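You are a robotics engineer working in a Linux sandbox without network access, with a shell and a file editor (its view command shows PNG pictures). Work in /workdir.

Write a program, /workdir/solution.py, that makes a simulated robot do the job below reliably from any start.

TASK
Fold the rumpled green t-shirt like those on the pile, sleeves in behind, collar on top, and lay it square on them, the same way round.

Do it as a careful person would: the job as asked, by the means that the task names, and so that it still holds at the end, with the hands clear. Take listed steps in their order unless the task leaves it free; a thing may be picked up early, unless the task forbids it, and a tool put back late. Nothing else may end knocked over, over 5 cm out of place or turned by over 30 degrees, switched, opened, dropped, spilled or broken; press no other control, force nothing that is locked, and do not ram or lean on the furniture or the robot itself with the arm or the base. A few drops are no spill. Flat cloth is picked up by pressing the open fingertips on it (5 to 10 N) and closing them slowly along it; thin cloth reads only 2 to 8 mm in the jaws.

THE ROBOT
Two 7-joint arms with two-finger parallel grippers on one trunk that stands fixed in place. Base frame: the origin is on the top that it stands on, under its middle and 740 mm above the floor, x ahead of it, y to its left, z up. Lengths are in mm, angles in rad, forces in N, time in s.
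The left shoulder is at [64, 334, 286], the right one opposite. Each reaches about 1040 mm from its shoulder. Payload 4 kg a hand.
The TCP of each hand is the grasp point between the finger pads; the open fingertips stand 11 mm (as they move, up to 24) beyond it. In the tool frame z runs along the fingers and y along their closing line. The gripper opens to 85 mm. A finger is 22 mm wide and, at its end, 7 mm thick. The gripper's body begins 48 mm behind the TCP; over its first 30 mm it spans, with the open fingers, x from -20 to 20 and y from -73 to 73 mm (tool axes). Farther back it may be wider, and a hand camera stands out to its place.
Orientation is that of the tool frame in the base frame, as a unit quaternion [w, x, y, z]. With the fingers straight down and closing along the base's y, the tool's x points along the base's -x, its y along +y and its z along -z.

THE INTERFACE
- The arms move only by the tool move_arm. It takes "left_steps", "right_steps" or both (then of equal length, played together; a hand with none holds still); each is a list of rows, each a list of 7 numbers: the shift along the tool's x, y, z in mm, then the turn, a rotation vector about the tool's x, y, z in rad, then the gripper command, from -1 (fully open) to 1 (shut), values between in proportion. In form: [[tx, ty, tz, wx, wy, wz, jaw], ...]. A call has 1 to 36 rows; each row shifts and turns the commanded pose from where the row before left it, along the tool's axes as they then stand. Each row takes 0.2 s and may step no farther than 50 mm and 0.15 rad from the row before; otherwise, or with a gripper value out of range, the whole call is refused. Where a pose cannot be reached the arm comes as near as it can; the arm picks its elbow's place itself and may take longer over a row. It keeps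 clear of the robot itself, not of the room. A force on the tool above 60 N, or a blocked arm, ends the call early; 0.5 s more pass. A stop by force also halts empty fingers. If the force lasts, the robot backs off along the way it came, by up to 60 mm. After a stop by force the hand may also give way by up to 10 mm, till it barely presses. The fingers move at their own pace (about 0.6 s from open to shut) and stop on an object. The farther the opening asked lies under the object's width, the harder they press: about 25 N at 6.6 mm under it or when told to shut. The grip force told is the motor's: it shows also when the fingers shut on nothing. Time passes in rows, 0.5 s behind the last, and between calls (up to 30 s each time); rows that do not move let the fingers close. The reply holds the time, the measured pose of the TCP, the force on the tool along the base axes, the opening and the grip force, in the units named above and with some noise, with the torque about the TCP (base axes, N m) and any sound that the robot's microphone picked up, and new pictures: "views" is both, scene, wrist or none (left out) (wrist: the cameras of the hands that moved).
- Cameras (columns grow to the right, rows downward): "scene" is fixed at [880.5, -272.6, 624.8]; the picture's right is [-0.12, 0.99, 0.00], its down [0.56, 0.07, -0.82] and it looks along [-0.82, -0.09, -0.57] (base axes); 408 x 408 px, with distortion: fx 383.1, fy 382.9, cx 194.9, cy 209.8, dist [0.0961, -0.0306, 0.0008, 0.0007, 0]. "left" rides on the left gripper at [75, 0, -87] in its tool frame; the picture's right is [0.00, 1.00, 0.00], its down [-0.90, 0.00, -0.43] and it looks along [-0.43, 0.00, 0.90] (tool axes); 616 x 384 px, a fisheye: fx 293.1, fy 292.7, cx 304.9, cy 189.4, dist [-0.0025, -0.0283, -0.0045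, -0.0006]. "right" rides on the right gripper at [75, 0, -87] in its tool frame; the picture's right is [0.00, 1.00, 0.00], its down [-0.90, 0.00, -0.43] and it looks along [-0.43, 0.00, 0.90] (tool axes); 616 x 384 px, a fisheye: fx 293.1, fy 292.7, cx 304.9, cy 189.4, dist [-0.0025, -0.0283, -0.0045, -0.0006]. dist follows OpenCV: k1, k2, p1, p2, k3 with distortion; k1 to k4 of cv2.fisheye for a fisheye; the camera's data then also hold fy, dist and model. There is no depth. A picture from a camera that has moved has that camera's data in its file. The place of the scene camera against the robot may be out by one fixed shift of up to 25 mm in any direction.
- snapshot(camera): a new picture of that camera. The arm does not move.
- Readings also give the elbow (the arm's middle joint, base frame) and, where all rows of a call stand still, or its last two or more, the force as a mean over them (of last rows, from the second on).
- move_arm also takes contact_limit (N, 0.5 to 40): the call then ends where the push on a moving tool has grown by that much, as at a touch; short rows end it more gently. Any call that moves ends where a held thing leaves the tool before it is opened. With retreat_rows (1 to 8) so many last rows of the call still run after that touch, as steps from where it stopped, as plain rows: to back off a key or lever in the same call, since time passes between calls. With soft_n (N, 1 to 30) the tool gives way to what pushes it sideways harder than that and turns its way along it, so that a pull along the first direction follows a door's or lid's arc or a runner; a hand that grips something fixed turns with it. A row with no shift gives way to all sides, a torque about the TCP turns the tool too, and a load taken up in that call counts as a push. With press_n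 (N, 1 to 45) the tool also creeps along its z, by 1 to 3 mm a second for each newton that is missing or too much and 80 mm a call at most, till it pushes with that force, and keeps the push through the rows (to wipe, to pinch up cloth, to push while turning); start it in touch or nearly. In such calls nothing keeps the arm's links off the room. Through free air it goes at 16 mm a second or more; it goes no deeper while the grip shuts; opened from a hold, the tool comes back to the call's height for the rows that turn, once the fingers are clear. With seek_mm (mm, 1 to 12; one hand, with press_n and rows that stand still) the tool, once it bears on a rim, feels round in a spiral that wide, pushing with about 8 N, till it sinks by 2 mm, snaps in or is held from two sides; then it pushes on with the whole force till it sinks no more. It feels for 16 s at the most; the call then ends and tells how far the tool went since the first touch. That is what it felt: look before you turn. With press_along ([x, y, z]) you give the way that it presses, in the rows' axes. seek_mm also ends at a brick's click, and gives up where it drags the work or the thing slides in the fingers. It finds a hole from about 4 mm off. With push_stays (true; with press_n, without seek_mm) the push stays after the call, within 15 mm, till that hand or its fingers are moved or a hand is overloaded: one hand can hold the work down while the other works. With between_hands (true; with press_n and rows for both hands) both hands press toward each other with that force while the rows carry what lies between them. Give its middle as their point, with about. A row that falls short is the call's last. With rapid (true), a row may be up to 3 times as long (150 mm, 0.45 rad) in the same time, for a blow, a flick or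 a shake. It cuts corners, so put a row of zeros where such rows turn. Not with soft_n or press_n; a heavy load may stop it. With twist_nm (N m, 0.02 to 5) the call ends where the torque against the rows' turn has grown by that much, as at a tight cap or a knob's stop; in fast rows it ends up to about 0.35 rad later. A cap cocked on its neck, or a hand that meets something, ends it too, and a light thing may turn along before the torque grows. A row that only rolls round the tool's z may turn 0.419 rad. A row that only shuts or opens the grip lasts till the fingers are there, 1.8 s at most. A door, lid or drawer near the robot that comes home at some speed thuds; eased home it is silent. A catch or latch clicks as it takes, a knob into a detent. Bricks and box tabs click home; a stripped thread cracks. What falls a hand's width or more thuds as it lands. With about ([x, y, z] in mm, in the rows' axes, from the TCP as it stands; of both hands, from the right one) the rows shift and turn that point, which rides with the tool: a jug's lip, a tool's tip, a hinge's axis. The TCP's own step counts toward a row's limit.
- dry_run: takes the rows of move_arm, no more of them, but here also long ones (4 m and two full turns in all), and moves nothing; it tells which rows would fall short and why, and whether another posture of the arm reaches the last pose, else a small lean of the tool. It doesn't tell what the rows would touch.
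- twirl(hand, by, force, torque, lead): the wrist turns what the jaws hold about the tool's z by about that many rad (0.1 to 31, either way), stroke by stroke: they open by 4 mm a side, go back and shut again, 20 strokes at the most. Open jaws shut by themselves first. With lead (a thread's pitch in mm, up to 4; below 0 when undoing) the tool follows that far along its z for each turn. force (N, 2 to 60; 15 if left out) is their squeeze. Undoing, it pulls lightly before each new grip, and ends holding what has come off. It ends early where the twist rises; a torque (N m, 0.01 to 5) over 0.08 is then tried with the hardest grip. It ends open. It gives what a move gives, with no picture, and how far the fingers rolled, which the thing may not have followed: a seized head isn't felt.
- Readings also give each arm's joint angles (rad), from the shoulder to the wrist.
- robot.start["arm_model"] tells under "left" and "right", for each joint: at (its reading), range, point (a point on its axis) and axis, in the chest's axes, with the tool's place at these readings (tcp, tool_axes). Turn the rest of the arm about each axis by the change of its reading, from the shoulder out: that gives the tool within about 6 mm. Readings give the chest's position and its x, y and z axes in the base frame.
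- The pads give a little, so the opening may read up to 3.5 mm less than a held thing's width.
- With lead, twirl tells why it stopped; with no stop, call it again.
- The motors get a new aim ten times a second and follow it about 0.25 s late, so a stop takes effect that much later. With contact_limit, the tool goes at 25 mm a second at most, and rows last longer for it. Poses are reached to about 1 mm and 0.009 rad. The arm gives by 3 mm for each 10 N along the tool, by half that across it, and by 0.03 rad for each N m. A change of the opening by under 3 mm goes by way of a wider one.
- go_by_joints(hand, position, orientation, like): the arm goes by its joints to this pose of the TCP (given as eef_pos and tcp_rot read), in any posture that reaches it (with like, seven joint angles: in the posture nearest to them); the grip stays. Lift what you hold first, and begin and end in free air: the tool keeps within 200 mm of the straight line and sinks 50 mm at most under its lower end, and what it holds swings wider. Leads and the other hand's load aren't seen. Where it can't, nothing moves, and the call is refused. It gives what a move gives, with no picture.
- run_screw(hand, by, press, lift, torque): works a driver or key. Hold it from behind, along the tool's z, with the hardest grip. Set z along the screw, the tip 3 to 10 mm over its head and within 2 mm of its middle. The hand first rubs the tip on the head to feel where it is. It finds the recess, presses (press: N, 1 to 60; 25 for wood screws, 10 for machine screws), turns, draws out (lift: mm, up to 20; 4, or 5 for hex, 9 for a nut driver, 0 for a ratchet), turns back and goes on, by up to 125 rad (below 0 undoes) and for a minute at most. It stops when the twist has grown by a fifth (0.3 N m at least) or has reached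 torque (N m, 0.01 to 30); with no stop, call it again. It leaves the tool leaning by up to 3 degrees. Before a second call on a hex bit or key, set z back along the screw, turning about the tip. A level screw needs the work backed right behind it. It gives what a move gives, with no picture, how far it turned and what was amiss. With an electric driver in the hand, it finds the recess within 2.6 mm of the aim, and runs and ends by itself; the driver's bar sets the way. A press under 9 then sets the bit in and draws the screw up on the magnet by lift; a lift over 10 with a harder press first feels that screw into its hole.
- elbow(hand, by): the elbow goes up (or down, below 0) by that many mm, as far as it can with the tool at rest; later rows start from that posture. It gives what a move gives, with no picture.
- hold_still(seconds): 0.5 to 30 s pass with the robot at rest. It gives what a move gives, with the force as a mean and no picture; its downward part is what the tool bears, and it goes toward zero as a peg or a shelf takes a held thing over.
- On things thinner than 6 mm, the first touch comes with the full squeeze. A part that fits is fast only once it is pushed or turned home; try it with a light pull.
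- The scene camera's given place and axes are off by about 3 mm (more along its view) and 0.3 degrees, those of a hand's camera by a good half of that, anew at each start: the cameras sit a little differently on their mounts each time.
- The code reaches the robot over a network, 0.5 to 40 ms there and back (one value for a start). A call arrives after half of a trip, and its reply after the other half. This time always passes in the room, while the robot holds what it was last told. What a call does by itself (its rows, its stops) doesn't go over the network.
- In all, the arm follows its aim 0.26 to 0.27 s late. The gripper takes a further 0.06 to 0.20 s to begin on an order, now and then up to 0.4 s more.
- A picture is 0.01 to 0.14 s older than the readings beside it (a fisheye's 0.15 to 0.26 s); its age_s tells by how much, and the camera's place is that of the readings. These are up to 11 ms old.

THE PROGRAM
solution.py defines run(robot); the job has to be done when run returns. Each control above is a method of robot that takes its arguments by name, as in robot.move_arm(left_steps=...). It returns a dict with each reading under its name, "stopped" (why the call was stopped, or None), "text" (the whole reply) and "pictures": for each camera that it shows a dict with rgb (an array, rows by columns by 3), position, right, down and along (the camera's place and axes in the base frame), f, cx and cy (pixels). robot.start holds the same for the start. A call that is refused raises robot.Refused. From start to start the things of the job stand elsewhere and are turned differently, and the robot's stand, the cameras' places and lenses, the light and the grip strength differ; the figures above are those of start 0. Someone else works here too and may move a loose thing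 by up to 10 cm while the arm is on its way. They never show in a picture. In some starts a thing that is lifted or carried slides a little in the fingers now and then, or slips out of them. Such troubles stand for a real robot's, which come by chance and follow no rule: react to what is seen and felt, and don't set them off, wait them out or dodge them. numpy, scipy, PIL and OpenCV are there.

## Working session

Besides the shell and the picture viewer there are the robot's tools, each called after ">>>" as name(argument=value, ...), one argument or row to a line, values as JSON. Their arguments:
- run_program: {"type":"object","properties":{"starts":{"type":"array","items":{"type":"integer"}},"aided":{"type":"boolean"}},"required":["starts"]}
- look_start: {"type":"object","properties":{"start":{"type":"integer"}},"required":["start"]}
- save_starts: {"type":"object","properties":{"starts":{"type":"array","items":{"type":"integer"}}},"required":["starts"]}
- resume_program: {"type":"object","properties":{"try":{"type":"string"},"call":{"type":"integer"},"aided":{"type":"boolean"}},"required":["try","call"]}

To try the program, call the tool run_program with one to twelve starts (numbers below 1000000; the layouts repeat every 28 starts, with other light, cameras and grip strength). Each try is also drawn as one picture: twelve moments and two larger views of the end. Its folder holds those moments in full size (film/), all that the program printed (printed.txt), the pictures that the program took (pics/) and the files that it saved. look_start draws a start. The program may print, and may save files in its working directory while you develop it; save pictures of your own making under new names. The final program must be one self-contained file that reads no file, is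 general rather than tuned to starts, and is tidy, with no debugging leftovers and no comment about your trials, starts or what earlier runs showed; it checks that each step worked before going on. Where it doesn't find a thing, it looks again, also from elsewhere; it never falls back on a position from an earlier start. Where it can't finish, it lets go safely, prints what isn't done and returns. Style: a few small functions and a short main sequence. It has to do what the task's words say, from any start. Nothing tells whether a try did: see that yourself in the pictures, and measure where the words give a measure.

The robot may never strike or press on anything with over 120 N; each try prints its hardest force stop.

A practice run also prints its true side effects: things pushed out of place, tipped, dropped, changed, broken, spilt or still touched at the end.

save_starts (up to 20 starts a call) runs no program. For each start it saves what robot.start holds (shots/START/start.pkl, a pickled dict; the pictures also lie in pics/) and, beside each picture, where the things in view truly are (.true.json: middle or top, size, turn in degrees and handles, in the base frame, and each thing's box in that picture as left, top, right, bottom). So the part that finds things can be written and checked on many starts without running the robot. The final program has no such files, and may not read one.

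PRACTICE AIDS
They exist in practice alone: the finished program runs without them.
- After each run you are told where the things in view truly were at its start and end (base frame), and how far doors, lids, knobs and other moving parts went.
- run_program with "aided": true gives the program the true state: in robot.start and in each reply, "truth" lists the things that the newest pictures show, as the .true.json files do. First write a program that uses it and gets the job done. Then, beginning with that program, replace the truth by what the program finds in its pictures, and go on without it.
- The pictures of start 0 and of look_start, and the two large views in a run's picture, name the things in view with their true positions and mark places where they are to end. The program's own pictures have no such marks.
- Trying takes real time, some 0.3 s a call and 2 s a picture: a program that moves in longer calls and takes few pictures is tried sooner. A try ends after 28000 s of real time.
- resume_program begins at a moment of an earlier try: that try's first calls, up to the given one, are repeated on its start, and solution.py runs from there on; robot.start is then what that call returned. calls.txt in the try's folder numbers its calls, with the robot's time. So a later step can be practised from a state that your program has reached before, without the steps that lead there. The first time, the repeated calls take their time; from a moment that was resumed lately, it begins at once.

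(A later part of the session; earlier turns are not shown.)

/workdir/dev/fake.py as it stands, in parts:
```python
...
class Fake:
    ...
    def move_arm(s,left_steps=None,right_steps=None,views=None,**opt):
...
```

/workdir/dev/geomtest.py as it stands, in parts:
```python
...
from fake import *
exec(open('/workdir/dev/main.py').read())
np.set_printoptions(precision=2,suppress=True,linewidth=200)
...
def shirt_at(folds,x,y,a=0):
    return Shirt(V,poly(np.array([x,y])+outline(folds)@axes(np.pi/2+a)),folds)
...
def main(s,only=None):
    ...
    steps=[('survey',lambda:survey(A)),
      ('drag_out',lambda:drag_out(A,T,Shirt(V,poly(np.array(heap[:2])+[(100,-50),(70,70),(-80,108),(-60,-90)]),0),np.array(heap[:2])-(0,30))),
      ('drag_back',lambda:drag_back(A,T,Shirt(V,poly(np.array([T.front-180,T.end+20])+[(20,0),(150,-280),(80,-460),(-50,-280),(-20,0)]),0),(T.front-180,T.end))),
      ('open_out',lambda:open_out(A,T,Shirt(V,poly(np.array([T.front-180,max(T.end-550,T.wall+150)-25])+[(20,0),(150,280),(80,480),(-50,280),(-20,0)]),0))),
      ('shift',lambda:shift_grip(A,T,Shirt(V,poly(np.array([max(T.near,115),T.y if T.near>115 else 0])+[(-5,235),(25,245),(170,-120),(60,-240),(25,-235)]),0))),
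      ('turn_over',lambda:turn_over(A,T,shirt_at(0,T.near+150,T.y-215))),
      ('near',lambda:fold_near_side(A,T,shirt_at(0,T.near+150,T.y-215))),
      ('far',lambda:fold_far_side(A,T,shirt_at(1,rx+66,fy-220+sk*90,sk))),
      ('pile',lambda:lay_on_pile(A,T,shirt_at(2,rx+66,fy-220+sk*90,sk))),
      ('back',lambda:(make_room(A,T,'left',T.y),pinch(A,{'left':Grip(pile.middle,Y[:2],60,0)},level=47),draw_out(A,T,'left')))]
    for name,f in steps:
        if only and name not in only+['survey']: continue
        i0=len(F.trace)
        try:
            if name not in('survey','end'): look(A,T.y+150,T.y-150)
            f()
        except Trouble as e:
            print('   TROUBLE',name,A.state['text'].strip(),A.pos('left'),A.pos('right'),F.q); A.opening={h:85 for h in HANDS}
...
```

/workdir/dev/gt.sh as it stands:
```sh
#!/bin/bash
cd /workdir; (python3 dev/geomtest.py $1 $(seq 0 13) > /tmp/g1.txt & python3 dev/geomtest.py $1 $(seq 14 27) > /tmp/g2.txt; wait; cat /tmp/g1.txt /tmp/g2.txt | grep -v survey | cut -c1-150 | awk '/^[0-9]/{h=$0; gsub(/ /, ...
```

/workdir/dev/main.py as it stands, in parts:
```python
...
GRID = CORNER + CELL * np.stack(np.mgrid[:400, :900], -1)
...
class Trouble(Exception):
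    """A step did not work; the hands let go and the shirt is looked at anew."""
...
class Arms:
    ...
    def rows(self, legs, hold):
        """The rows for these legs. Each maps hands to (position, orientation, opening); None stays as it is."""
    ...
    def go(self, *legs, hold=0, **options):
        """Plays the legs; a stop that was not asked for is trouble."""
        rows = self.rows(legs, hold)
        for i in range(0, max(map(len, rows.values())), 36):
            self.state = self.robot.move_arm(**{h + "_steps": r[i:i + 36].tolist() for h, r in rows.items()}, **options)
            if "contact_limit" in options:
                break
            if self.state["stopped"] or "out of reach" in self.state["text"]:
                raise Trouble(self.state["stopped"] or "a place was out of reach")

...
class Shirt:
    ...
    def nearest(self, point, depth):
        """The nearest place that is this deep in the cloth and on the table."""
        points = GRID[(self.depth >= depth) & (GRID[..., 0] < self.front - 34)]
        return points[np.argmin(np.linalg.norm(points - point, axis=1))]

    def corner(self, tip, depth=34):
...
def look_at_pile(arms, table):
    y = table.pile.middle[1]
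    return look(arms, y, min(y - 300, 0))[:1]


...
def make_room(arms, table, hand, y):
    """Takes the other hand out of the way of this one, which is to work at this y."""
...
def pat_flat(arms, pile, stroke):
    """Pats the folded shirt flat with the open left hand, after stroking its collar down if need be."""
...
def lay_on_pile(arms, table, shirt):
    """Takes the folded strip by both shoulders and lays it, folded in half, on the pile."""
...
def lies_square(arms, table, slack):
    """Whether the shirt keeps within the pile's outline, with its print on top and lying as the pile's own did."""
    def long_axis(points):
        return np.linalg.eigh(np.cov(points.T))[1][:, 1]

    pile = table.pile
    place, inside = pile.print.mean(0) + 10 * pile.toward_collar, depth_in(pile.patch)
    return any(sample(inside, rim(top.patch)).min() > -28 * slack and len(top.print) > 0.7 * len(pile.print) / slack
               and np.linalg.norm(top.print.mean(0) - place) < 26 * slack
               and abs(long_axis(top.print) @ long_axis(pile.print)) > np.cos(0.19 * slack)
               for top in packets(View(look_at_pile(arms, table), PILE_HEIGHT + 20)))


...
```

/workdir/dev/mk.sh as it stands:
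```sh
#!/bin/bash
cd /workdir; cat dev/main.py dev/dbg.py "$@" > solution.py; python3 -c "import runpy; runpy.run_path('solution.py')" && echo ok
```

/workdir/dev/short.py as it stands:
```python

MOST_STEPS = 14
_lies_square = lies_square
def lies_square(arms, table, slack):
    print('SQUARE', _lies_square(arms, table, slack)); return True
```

```bash
cd /workdir && python3 - <<'E'
p='dev/main.py'; s=open(p).read()
def rep(a,b):
    global s
    assert s.count(a)==1,(a,s.count(a)); s=s.replace(a,b)
rep("pile.print.mean(0) + 10 * pile.toward_collar","pile.print.mean(0) + 14 * pile.toward_collar")
rep('''        points = GRID[(self.depth >= depth) & (GRID[..., 0] < self.front - 34)]
        return points[np.argmin(np.linalg.norm(points - point, axis=1))]
''','''        unfit = (self.depth < depth) | (GRID[..., 0] > self.front - 34)
        return GRID[self.patch][np.argmin((np.linalg.norm(GRID - point, axis=-1) + 999 * unfit)[self.patch])]
''')
rep('''            self.state = self.robot.move_arm(**{h + "_steps": r[i:i + 36].tolist() for h, r in rows.items()}, **options)
''','''            try:
                self.state = self.robot.move_arm(**{h + "_steps": rows[h][i:i + 36].tolist() for h in rows}, **options)
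            except self.robot.Refused as refusal:
                raise Trouble(refusal) from None
''')
open(p,'w').write(s)
s=open('dev/geomtest.py').read()
s=s.replace("lambda:lay_on_pile(A,T,shirt_at(2,rx+66,fy-220+sk*90,sk)))","lambda:(lay_on_pile(A,T,shirt_at(2,rx+66,fy-220+sk*90,sk)),look_at_pile(A,T)))")
s=s.replace("      ('back',","      ('pat',lambda:(look_at_pile(A,T),make_room(A,T,'left',pile.middle[1]),pat_flat(A,pile,True))),\n      ('back',")
open('dev/geomtest.py','w').write(s)
E
bash dev/gt.sh "pat"; awk 'length>120{print FILENAME":"FNR": "length}' dev/main.py
```

```text
0 (257,152,11)   pat             n119 arm  287 fore-hand  cam  240 wall  208 wr pole  212 own  222 ex   72 q6 1.88 L q3 0.2 q7 -1.2..-0.1  R q3 0.0 q7 -0.4..0.2
1 (310,429,10)   pat             n119 arm  300 fore-fore  cam  244 wall   64 el pole  298 own  187 ex   65 q6 1.88 L q3 0.1 q7 -0.5..0.2  R q3 0.0 q7 -0.7..-0.3
2 (327,453,11)   pat             n119 arm  300 fore-fore  cam  244 wall  114 el pole  298 own  206 ex   86 q6 1.88 L q3 0.1 q7 -0.5..0.3  R q3 0.0 q7 -0.7..-0.3
3 (307,368,-25)   pat             n119 arm  300 fore-fore  cam  244 wall  113 el pole  298 own  190 ex   51 q6 1.88 L q3 0.1 q7 -0.5..0.6  R q3 0.0 q7 -0.7..-0.3
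4 (143,523,21)   pat             n119 arm  300 fore-fore  cam  244 wall   64 el pole  290 own  174 ex   40 q6 1.88 L q3 0.2 q7 -0.5..0.9  R q3 0.0 q7 -0.7..-0.3
5 (286,414,10)   pat             n119 arm  300 fore-fore  cam  244 wall  114 el pole  298 own  168 ex   39 q6 1.88 L q3 0.0 q7 -0.5..0.2  R q3 0.0 q7 -0.7..-0.3
6 (222,158,10)   pat             n119 arm  282 fore-hand  cam  231 wall  316 wr pole  210 own  206 ex   54 q6 1.86 L q3 0.2 q7 -1.1..-0.1  R q3 0.0 q7 -0.4..0.2
7 (315,450,-8)   pat             n119 arm  300 fore-fore  cam  244 wall  114 el pole  298 own  212 ex   78 q6 1.88 L q3 0.2 q7 -0.5..0.7  R q3 0.0 q7 -0.7..-0.3
8 (226,149,5)   pat             n119 arm  283 fore-hand  cam  230 wall  316 wr pole  206 own  208 ex   59 q6 1.86 L q3 0.2 q7 -1.0..-0.1  R q3 0.0 q7 -0.4..0.2
9 (288,501,19)   pat             n119 arm  300 fore-fore  cam  244 wall  114 el pole  298 own  202 ex   75 q6 1.88 L q3 0.1 q7 -0.5..0.4  R q3 0.0 q7 -0.7..-0.3
10 (294,345,-22)   pat             n119 arm  300 fore-fore  cam  244 wall  206 el pole  298 own  173 ex   34 q6 1.90 L q3 0.1 q7 -0.6..0.5  R q3 0.0 q7 -0.7..-0.2
11 (334,398,6)   pat             n119 arm  300 fore-fore  cam  244 wall  114 el pole  298 own  196 ex   78 q6 1.88 L q3 0.0 q7 -0.5..0.2  R q3 0.0 q7 -0.7..-0.3
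12 (283,143,-27)   pat             n119 arm  298 fore-hand  cam  233 wall  280 wr pole  274 own  203 ex   85 q6 1.86 L q3 0.1 q7 -0.9..-0.1  R q3 0.0 q7 -0.4..0.3
13 (260,132,-4)   pat             n119 arm  289 fore-hand  cam  235 wall  200 wr pole  216 own  219 ex   80 q6 1.85 L q3 0.2 q7 -0.9..-0.1  R q3 0.0 q7 -0.4..0.2
14 (284,450,28)   pat             n119 arm  300 fore-fore  cam  244 wall  114 el pole  298 own  175 ex   51 q6 1.88 L q3 0.0 q7 -0.5..0.3  R q3 0.0 q7 -0.7..-0.3
15 (295,402,4)   pat             n119 arm  300 fore-fore  cam  244 wall   64 el pole  298 own  173 ex   43 q6 1.88 L q3 0.0 q7 -0.5..0.3  R q3 0.0 q7 -0.7..-0.3
16 (255,128,14)   pat             n119 arm  285 fore-hand  cam  239 wall  280 wr pole  185 own  246 ex   83 q6 1.86 L q3 0.1 q7 -1.4..-0.1  R q3 0.0 q7 -0.4..0.3
17 (340,76,-6)   pat             n119 arm  298 fore-hand  cam  244 wall  242 wr pole  240 own  295 ex  135 q6 1.89 L q3 0.0 q7 -0.9..-0.1  R q3 0.0 q7 -0.4..0.4
18 (279,445,-1)   pat             n119 arm  300 fore-fore  cam  244 wall  114 el pole  298 own  184 ex   47 q6 1.88 L q3 0.1 q7 -0.5..0.5  R q3 0.0 q7 -0.7..-0.3
19 (292,473,11)   pat             n119 arm  300 fore-fore  cam  244 wall  114 el pole  298 own  194 ex   67 q6 1.88 L q3 0.1 q7 -0.5..0.4  R q3 0.0 q7 -0.7..-0.3
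20 (237,117,-24)   pat             n119 arm  288 hand-hand  cam  221 wall  256 wr pole  219 own  202 ex   75 q6 1.86 L q3 0.1 q7 -0.9..-0.1  R q3 0.0 q7 -0.4..0.3
21 (242,550,-15)   pat             n119 arm  300 fore-fore  cam  244 wall   64 el pole  298 own  260 ex   76 q6 1.88 L q3 0.1 q7 -0.5..1.6  R q3 0.0 q7 -0.7..-0.3
22 (305,362,-21)   pat             n119 arm  300 fore-fore  cam  244 wall  112 el pole  298 own  184 ex   47 q6 1.88 L q3 0.1 q7 -0.5..0.5  R q3 0.0 q7 -0.7..-0.3
23 (292,416,-10)   pat             n119 arm  300 fore-fore  cam  244 wall  114 el pole  298 own  185 ex   47 q6 1.88 L q3 0.1 q7 -0.5..0.6  R q3 0.0 q7 -0.7..-0.3
24 (241,527,28)   pat             n119 arm  300 fore-fore  cam  244 wall   64 el pole  298 own  190 ex   61 q6 1.88 L q3 0.1 q7 -0.5..0.5  R q3 0.0 q7 -0.7..-0.3
25 (241,87,-18)   pat             n119 arm  286 fore-hand  cam  223 wall  234 wr pole  188 own  229 ex   89 q6 1.88 L q3 0.1 q7 -0.9..-0.1  R q3 0.0 q7 -0.4..0.4
26 (170,540,-14)   pat             n125 arm  300 fore-fore  cam  244 wall   64 el pole  298 own  230 ex   52 q6 1.88 L q3 0.3 q7 -0.5..1.8  R q3 0.0 q7 -0.7..-0.3
27 (288,416,32)   pat             n119 arm  300 fore-fore  cam  244 wall  114 el pole  298 own  171 ex   41 q6 1.88 L q3 0.0 q7 -0.5..0.2  R q3 0.0 q7 -0.7..-0.3
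dev/main.py:345: 123
dev/main.py:693: 122
dev/main.py:699: 129
dev/main.py:793: 124
```

```bash
cd /workdir && bash dev/mk.sh dev/short.py; cp dev/main.py dev/main_033.py
```

```text
ok
```

>>> run_program(
  starts=[66,42,112,68,55,36,82,76],
)

```text
start 66: the program ran to its end; ended at 288 s after 99 calls; force stops 0; side effects: none; picture: runs/033_start66/film.png
truly, at the start (base frame, mm): green t-shirt middle [312.0, -198.0, 26.0]
truly, at the end (base frame, mm): green t-shirt middle [297.0, 339.0, 55.0]; folded green t-shirt middle [283.0, 346.0, 31.0], turned 67.0 degrees; folded green t-shirt middle [274.0, 341.0, 10.0], turned 65.0 degrees
[4] v01_pile [295.3 342.4] out -22.2 [179.  215.3] print [311.3 323.8] 4372
[7] v02_shirt0 35k miss 13.9/10/24 ang 83 print 0  -> drag_out r(269,-104) w4.4
[19] v03_shirt0 59k miss 12.8/27/8 ang 192 print 0  -> open_out l(324,126) w4.2 r(371,-240) w5.5
[31] v04_shirt0 52k miss 15.3/32/8 ang 187 print 0  -> shift_grip l(141,122) w4.8 r(281,-101) w3.6
[43] v05_shirt0 135k miss 8.3/6/11 ang 77 print 4184  -> fold_near_side l(455,82) w3.6 r(379,-266) w3.8
[55] v06_shirt1 115k miss 5.5/8/4 ang 92 print 0  -> fold_far_side l(442,-45) w2.8 r(379,-350) w3.2
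[65] v07_shirt2 76k miss 4.2/4/3 ang 95 print 0  -> lay_on_pile[68] v08_pile [295.2 343. ] out -22.7 [179.7 215.5] print [311.3 324.2] 4408
 w [8.6, 6.1] l(150,-4) w8.6 r(296,9) w6.1
[99] v09_pile [295.3 343.9] out -23.5 [182.7 221. ] print [306.1 322.8] 4556
SQUARE True
Done: the shirt lies folded on the pile.

start 42: the program ran to its end; ended at 362 s after 123 calls; force stops 0; side effects: none; picture: runs/033_start42/film.png
truly, at the start (base frame, mm): green t-shirt middle [325.0, -165.0, 26.0]
truly, at the end (base frame, mm): green t-shirt middle [291.0, 447.0, 56.0]; folded green t-shirt middle [274.0, 449.0, 31.0], turned 118.0 degrees; folded green t-shirt middle [268.0, 444.0, 10.0], turned 116.0 degrees
[4] v01_pile [289.1 445.1] out 27.6 [188.1 214.1] print [311.9 453.4] 3892
[7] v02_shirt0 36k miss 13.8/9/31 ang 83 print 0  -> drag_out r(226,-123) w3.7
[19] v03_shirt0 62k miss 12.1/20/8 ang 182 print 0  -> open_out l(321,222) w4.0 r(338,-174) w4.9
[31] v04_shirt0 53k miss 15.1/38/39 ang 295 print 0  -> shift_grip l(144,143) w4.8 r(259,-85) w4.0
[43] v05_shirt0 132k miss 8.7/6/17 ang 74 print 3316  -> turn_over l(456,48) w5.0 r(393,-264) w5.3
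[55] v06_shirt0 121k miss 9.2/3/4 ang 91 print 0  -> turn_over l(372,132) w4.0 r(365,-216) w3.9
[67] v07_shirt0 136k miss 6.5/4/6 ang 87 print 4124  -> fold_near_side l(387,126) w4.4 r(386,-236) w4.5
[79] v08_shirt1 117k miss 5.9/4/3 ang 88 print 0  -> fold_far_side l(444,-48) w2.7 r(379,-360) w3.0
[89] v09_shirt2 77k miss 3.9/4/5 ang 92 print 0  -> lay_on_pile[92] v10_pile [288.2 451.4] out 28.0 [183.1 214. ] print [311.8 456.1] 4320
 w [6.0, 4.9] l(175,7) w6.0 r(321,11) w4.9
[123] v11_pile [294.3 451.1] out 28.1 [186.4 212.4] print [320.7 456.2] 4176
SQUARE True
Done: the shirt lies folded on the pile.

start 112: the program ran to its end; ended at 360 s after 123 calls; force stops 0; side effects: none; picture: runs/033_start112/film.png
truly, at the start (base frame, mm): green t-shirt middle [309.0, -297.0, 26.0]; folded green t-shirt middle [257.0, 152.0, 31.0], turned 101.0 degrees; folded green t-shirt middle [246.0, 140.0, 10.0], turned 98.0 degrees
truly, at the end (base frame, mm): green t-shirt middle [234.0, 149.0, 57.0]; folded green t-shirt middle [257.0, 152.0, 31.0], turned 101.0 degrees
[4] v01_pile [270.1 144.9] out 9.3 [204.6 217.1] print [291.8 150.7] 3852
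[7] v02_shirt0 34k miss 13.9/28/21 ang 274 print 0  -> drag_out r(248,-214) w5.1
[19] v03_shirt0 57k miss 12.8/27/8 ang 193 print 0  -> open_out l(315,-87) w5.9 r(366,-448) w6.8
[31] v04_shirt0 52k miss 15.1/31/8 ang 188 print 0  -> shift_grip l(148,-78) w6.2 r(268,-315) w6.1
[43] v05_shirt0 134k miss 9.2/5/22 ang 72 print 3688  -> turn_over l(454,-186) w4.8 r(360,-490) w3.1
[55] v06_shirt0 120k miss 10.0/3/9 ang 85 print 0  -> turn_over l(386,-120) w3.8 r(347,-453) w4.3
[67] v07_shirt0 137k miss 6.7/4/6 ang 86 print 3736  -> fold_near_side l(386,-96) w3.0 r(376,-461) w5.7
[79] v08_shirt1 111k miss 6.0/4/7 ang 88 print 0  -> fold_far_side l(442,-190) w4.2 r(363,-498) w3.2
[89] v09_shirt2 76k miss 4.4/3/5 ang 92 print 0  -> lay_on_pile[92] v10_pile [268.2 153.6] out 11.1 [180.2 215.5] print [291.7 149.6] 3804
 w [6.8, 4.8] l(166,-140) w6.8 r(312,-136) w4.8
[123] v11_pile [254.2 155.9] out 11.0 [185.3 255.4] print [257.3 155.8] 3436
SQUARE False
Done: the shirt lies folded on the pile.

start 68: the program ran to its end; ended at 550 s after 172 calls; force stops 0; side effects: none; picture: runs/033_start68/film.png
truly, at the start (base frame, mm): green t-shirt middle [280.0, -474.0, 26.0]; folded green t-shirt middle [276.0, 144.0, 31.0], turned 65.0 degrees; folded green t-shirt middle [267.0, 140.0, 10.0], turned 62.0 degrees
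truly, at the end (base frame, mm): green t-shirt middle [370.0, -361.0, 12.0]; folded green t-shirt middle [276.0, 144.0, 31.0], turned 65.0 degrees
[4] v01_pile [286.9 141.2] out -25.5 [197. 224.] print [298.  122.3] 4616
  pile followed to [285.7 123.8] [193.9 211.7]
[7] v02_shirt0 35k miss 14.4/12/37 ang 83 print 0  -> drag_out r(180,-434) w12.1
[19] v03_shirt0 76k miss 9.9/11/8 ang 186 print 0  -> open_out l(317,-89) w3.0 r(354,-472) w5.6
[31] v04_shirt0 114k miss 10.5/12/3 ang 7 print 0  -> shift_grip l(411,-114) w2.8 r(446,-364) w4.1
[43] v05_shirt0 126k miss 8.6/10/2 ang 2 print 4368  -> shift_grip l(166,-170) w5.8 r(448,-125) w4.7
[55] v06_shirt0 117k miss 11.5/8/40 ang 277 print 0  -> drag_back r(129,-152) w4.5
[67] v07_shirt0 51k miss 12.5/14/15 ang 9 print 0  -> open_out l(479,-293) w8.2 r(317,-597) w5.3
[79] v08_shirt0 43k miss 14.5/19/13 ang 287 print 0  -> shift_grip l(208,-53) w3.6 r(213,-285) w5.4
[91] v09_shirt0 64k miss 13.4/23/8 ang 193 print 0  -> shift_grip l(153,-151) w4.5 r(281,-425) w3.2
[103] v10_shirt0 115k miss 12.4/6/13 ang 66 print 0  -> turn_over l(440,-208) w6.1 r(288,-502) w3.3
[115] v11_shirt0 125k miss 11.4/9/29 ang 81 print 2460  -> turn_over l(432,-150) w5.0 r(385,-430) w2.8
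[127] v12_shirt0 129k miss 10.5/13/13 ang 82 print 0  -> turn_over l(424,-154) w4.8 r(377,-461) w3.0
[139] v13_shirt0 125k miss 11.1/13/24 ang 80 print 3492  -> turn_over l(422,-162) w4.9 r(367,-451) w2.8
[151] v14_shirt0 128k miss 10.6/13/14 ang 81 print 0  -> turn_over l(424,-164) w5.3 r(367,-465) w2.9
[163] v15_shirt0 126k miss 11.2/10/30 ang 80 print 3772  -> drag_back r(108,-453) w2.8
Not done: the shirt could not be folded and laid on the pile

start 55: the program ran to its end; ended at 362 s after 123 calls; force stops 0; side effects: none; picture: runs/033_start55/film.png
truly, at the start (base frame, mm): green t-shirt middle [251.0, -115.0, 26.0]
truly, at the end (base frame, mm): green t-shirt middle [289.0, 418.0, 54.0]; folded green t-shirt middle [281.0, 417.0, 31.0], turned 122.0 degrees; folded green t-shirt middle [275.0, 412.0, 10.0], turned 119.0 degrees
[4] v01_pile [292.8 416.5] out 32.4 [186.6 214.1] print [315.7 427.1] 4368
[7] v02_shirt0 33k miss 14.9/21/40 ang 261 print 0  -> drag_out r(149,-78) w2.1
[19] v03_shirt0 58k miss 12.0/17/21 ang 263 print 0  -> open_out l(325,191) w4.8 r(356,-196) w5.9
[31] v04_shirt0 51k miss 15.2/30/8 ang 188 print 0  -> shift_grip l(145,148) w5.7 r(254,-85) w2.7
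[43] v05_shirt0 131k miss 9.9/6/22 ang 73 print 3912  -> turn_over l(458,52) w5.5 r(389,-256) w3.0
[55] v06_shirt0 120k miss 9.5/3/4 ang 89 print 0  -> turn_over l(376,120) w4.2 r(354,-226) w2.6
[67] v07_shirt0 129k miss 9.7/5/8 ang 82 print 4052  -> fold_near_side l(386,110) w4.9 r(365,-251) w2.6
[79] v08_shirt1 116k miss 6.7/10/6 ang 92 print 0  -> fold_far_side l(446,-43) w2.5 r(385,-353) w2.7
[89] v09_shirt2 77k miss 4.7/5/5 ang 93 print 0  -> lay_on_pile[92] v10_pile [293.3 419.6] out 31.4 [182.8 213.1] print [316.2 427.5] 4360
 w [4.3, 4.8] l(175,4) w4.3 r(321,10) w4.8
[123] v11_pile [294.1 415.2] out 31.0 [194.8 225. ] print [319.  433.2] 4200
SQUARE True
Done: the shirt lies folded on the pile.

start 36: the program ran to its end; ended at 284 s after 99 calls; force stops 0; side effects: none; picture: runs/033_start36/film.png
truly, at the start (base frame, mm): green t-shirt middle [274.0, -484.0, 26.0]; folded green t-shirt middle [213.0, 143.0, 31.0], turned 96.0 degrees
truly, at the end (base frame, mm): green t-shirt middle [227.0, 142.0, 55.0]
[4] v01_pile [228.  136.5] out 4.4 [198.  216.7] print [248.9 137.6] 4672
  pile followed to [246.9 125.4] [176.7 211.5]
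[7] v02_shirt0 30k miss 15.0/11/37 ang 83 print 0  -> drag_out r(190,-426) w2.9
[19] v03_shirt0 57k miss 12.5/26/8 ang 198 print 0  -> open_out l(324,-76) w4.0 r(408,-436) w4.7
[31] v04_shirt0 54k miss 15.2/19/28 ang 276 print 0  -> shift_grip l(146,-85) w4.6 r(310,-279) w2.9
[43] v05_shirt0 130k miss 9.7/6/4 ang 78 print 4336  -> fold_near_side l(449,-124) w4.6 r(382,-470) w4.2
[55] v06_shirt1 113k miss 6.3/9/6 ang 92 print 0  -> fold_far_side l(444,-179) w2.5 r(377,-484) w2.7
[65] v07_shirt2 76k miss 4.1/3/4 ang 92 print 0  -> lay_on_pile[68] v08_pile [226.8 143.2] out 5.5 [180.3 217.8] print [249.  136.8] 4592
 w [3.9, 6.5] l(167,-132) w3.9 r(313,-126) w6.5
[99] v09_pile [228.1 144.1] out 3.8 [178.  231.4] print [239.2 124.6] 4264
SQUARE True
Done: the shirt lies folded on the pile.

start 82: the program ran to its end; ended at 418 s after 139 calls; force stops 0; side effects: none; picture: runs/033_start82/film.png
truly, at the start (base frame, mm): green t-shirt middle [267.0, -41.0, 26.0]
truly, at the end (base frame, mm): green t-shirt middle [156.0, 533.0, 55.0]
Looking again: the pile is not in view
[7] v02_pile [170.9 541.5] out -14.0 [178.  221.2] print [186.4 527.4] 4236
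[10] v03_shirt0 35k miss 14.0/21/31 ang 256 print 0  -> drag_out r(168,5) w4.4
[22] v04_shirt0 60k miss 12.0/18/21 ang 260 print 0  -> open_out l(267,218) w4.3 r(314,-177) w3.5
[34] v05_shirt0 59k miss 14.3/29/8 ang 187 print 0  -> shift_grip l(126,216) w3.3 r(232,-122) w5.3
[46] v06_shirt0 80k miss 14.7/16/40 ang 17 print 4020  -> shift_grip l(102,111) w2.3 r(285,-65) w4.8
[58] v07_shirt0 113k miss 9.5/13/4 ang 81 print 560  -> turn_over l(408,46) w3.4 r(342,-255) w4.2
[70] v08_shirt0 128k miss 10.1/3/6 ang 82 print 0  -> turn_over l(378,90) w3.0 r(320,-247) w3.5
[82] v09_shirt0 137k miss 6.6/5/4 ang 94 print 3812  -> fold_near_side l(322,152) w4.5 r(363,-208) w2.8
[94] v10_shirt1 117k miss 6.5/8/5 ang 92 print 0  -> fold_far_side l(396,3) w2.0 r(345,-308) w2.5
[104] v11_shirt2 78k miss 4.4/5/5 ang 93 print 0  -> lay_on_pile[107] v12_pile [170.1 543.2] out -14.0 [180.  219.7] print [186.3 528.2] 4264
 w [4.5, 4.5] l(131,53) w4.5 r(277,61) w4.5
  ! 118 right hand out of reach, approached as far as the arm can: row 1 (row 1: the arm would meet the robot's body; short by 6.0 mm and 0.035 rad)
[139] v13_pile [168. 537.] out -15.9 [193.1 240.7] print [171.6 537.6] 4420
SQUARE True
Done: the shirt lies folded on the pile.

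start 76: the program ran to its end; ended at 412 s after 135 calls; force stops 0; side effects: none; picture: runs/033_start76/film.png
truly, at the start (base frame, mm): green t-shirt middle [286.0, -387.0, 26.0]; folded green t-shirt middle [231.0, 119.0, 31.0], turned 70.0 degrees
truly, at the end (base frame, mm): green t-shirt middle [250.0, 127.0, 53.0]; folded green t-shirt middle [231.0, 119.0, 31.0], turned 70.0 degrees
[4] v01_pile [246.2 114.6] out -24.4 [196.8 227.3] print [261.4  97.6] 4884
  pile followed to [247.7  98.3] [202.4 211.1]
[7] v02_shirt0 33k miss 14.5/30/20 ang 287 print 0  -> drag_out r(204,-326) w2.8
[19] v03_shirt0 60k miss 11.8/21/8 ang 186 print 0  -> open_out l(325,-103) w5.4 r(375,-491) w6.1
[31] v04_shirt0 58k miss 14.6/26/8 ang 183 print 0  -> shift_grip l(152,-111) w6.2 r(258,-429) w6.5
[43] v05_shirt0 77k miss 14.1/14/40 ang 15 print 4620  -> shift_grip l(148,-147) w3.0 r(333,-299) w2.3
[55] v06_shirt0 125k miss 9.5/13/3 ang 85 print 2240  -> turn_over l(454,-152) w3.2 r(422,-475) w3.4
[67] v07_shirt0 129k miss 9.7/5/9 ang 82 print 0  -> turn_over l(432,-168) w4.4 r(378,-499) w2.1
[79] v08_shirt0 136k miss 7.3/5/8 ang 85 print 4472  -> fold_near_side l(394,-132) w3.4 r(385,-488) w6.0
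[91] v09_shirt1 117k miss 6.7/7/3 ang 90 print 0  -> fold_far_side l(448,-204) w3.2 r(400,-512) w3.0
[101] v10_shirt2 76k miss 4.7/4/8 ang 97 print 0  -> lay_on_pile[104] v11_pile [246.3 116.3] out -20.3 [179.  214.8] print [262.4  98.2] 4492
 w [4.4, 7.8] l(167,-160) w4.4 r(312,-143) w7.8
[135] v12_pile [259.2 127.5] out -23.7 [201.  210.6] print [266.2 106.7] 4484
SQUARE False
Done: the shirt lies folded on the pile.
```

```bash
cd /workdir; ls runs | tail -12; wc -l dev/main.py; cat dev/ev.py
```

```text
030_start53
030_start88
031_start45
032_start45
033_start112
033_start36
033_start42
033_start55
033_start66
033_start68
033_start76
033_start82
831 dev/main.py
# final packets in the pile's frame: before | after ; python3 dev/ev.py out.png runs...
import sys,glob,json; sys.path.insert(0,'/workdir/dev')
exec(open('/workdir/dev/main.py').read())
def load(f):
    d=json.load(open(f[:-4]+'.json')); d={k:np.array(v) if isinstance(v,list) else v for k,v in d.items()}; d['rgb']=cv2.imread(f)[...,::-1].copy(); return d
def ortho(p,mid,ang,z,R=170,k=1.2):
    g=np.stack(np.mgrid[-R:R:1/k,-R:R:1/k],-1); P=mid+g[...,:1]*heading(ang)+g[...,1:]*heading(ang+np.pi/2)
    u,v,s=pixels(p,np.dstack([P,np.full(P.shape[:2],z)])); return cv2.remap(p['rgb'],u,v,cv2.INTER_CUBIC)
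def ax(p): return angle_of(np.linalg.eigh(np.cov(p.T))[1][:,1])
tiles=[]; CUT=5
for r in sys.argv[2:]:
    fs=[f for f in sorted(glob.glob(r+'/pics/*_left.png'))]
    import os; hi=[f for f in fs if os.path.exists(f.replace('left','right')) and not os.path.exists(f.replace('left','scene'))]
    hi=hi[:len(hi)-CUT*('Not done' in open(r+'/printed.txt').read())]; a,b=load(hi[-2]),load(hi[-1])
    pile=packets(View([a],PILE_HEIGHT))[0]; tops=packets(View([b],PILE_HEIGHT+20))
    ang=angle_of(-pile.toward_collar); A=np.array([heading(ang),heading(ang+np.pi/2)])
    if tops:
        top=tops[0]
        print(r[5:],'turn %.1f'%np.degrees(wrap(2*(ax(top.print)-ax(pile.print)))/2),'pile print turn %.1f'%np.degrees(wrap(2*(ax(pile.print)-ang-np.pi/2))/2),'print shift',((top.print.mean(0)-pile.print.mean(0))@A.T).round(),'extent',[np.percentile((GRID[p.patch]-pile.middle)@A.T,[0.5,99.5],axis=0).T.round().tolist() for p in (pile,top)],'%.2f'%(len(top.print)/len(pile.print)),'overhang %.0f'%-sample(depth_in(pile.patch),rim(top.patch)).min())
    ims=[ortho(a,pile.middle,ang,PILE_HEIGHT),ortho(b,pile.middle,ang,PILE_HEIGHT+22)]
    for im in ims: cv2.rectangle(im,(int((170-94)*1.2),int((170-114)*1.2)),(int((170+94)*1.2),int((170+114)*1.2)),(255,0,255),1)
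    t=np.vstack(ims).copy(); cv2.putText(t,r[5:],(4,14),0,0.5,(255,255,0),1); tiles.append(t)
cv2.imwrite(sys.argv[1],np.hstack(tiles)[...,::-1])
```

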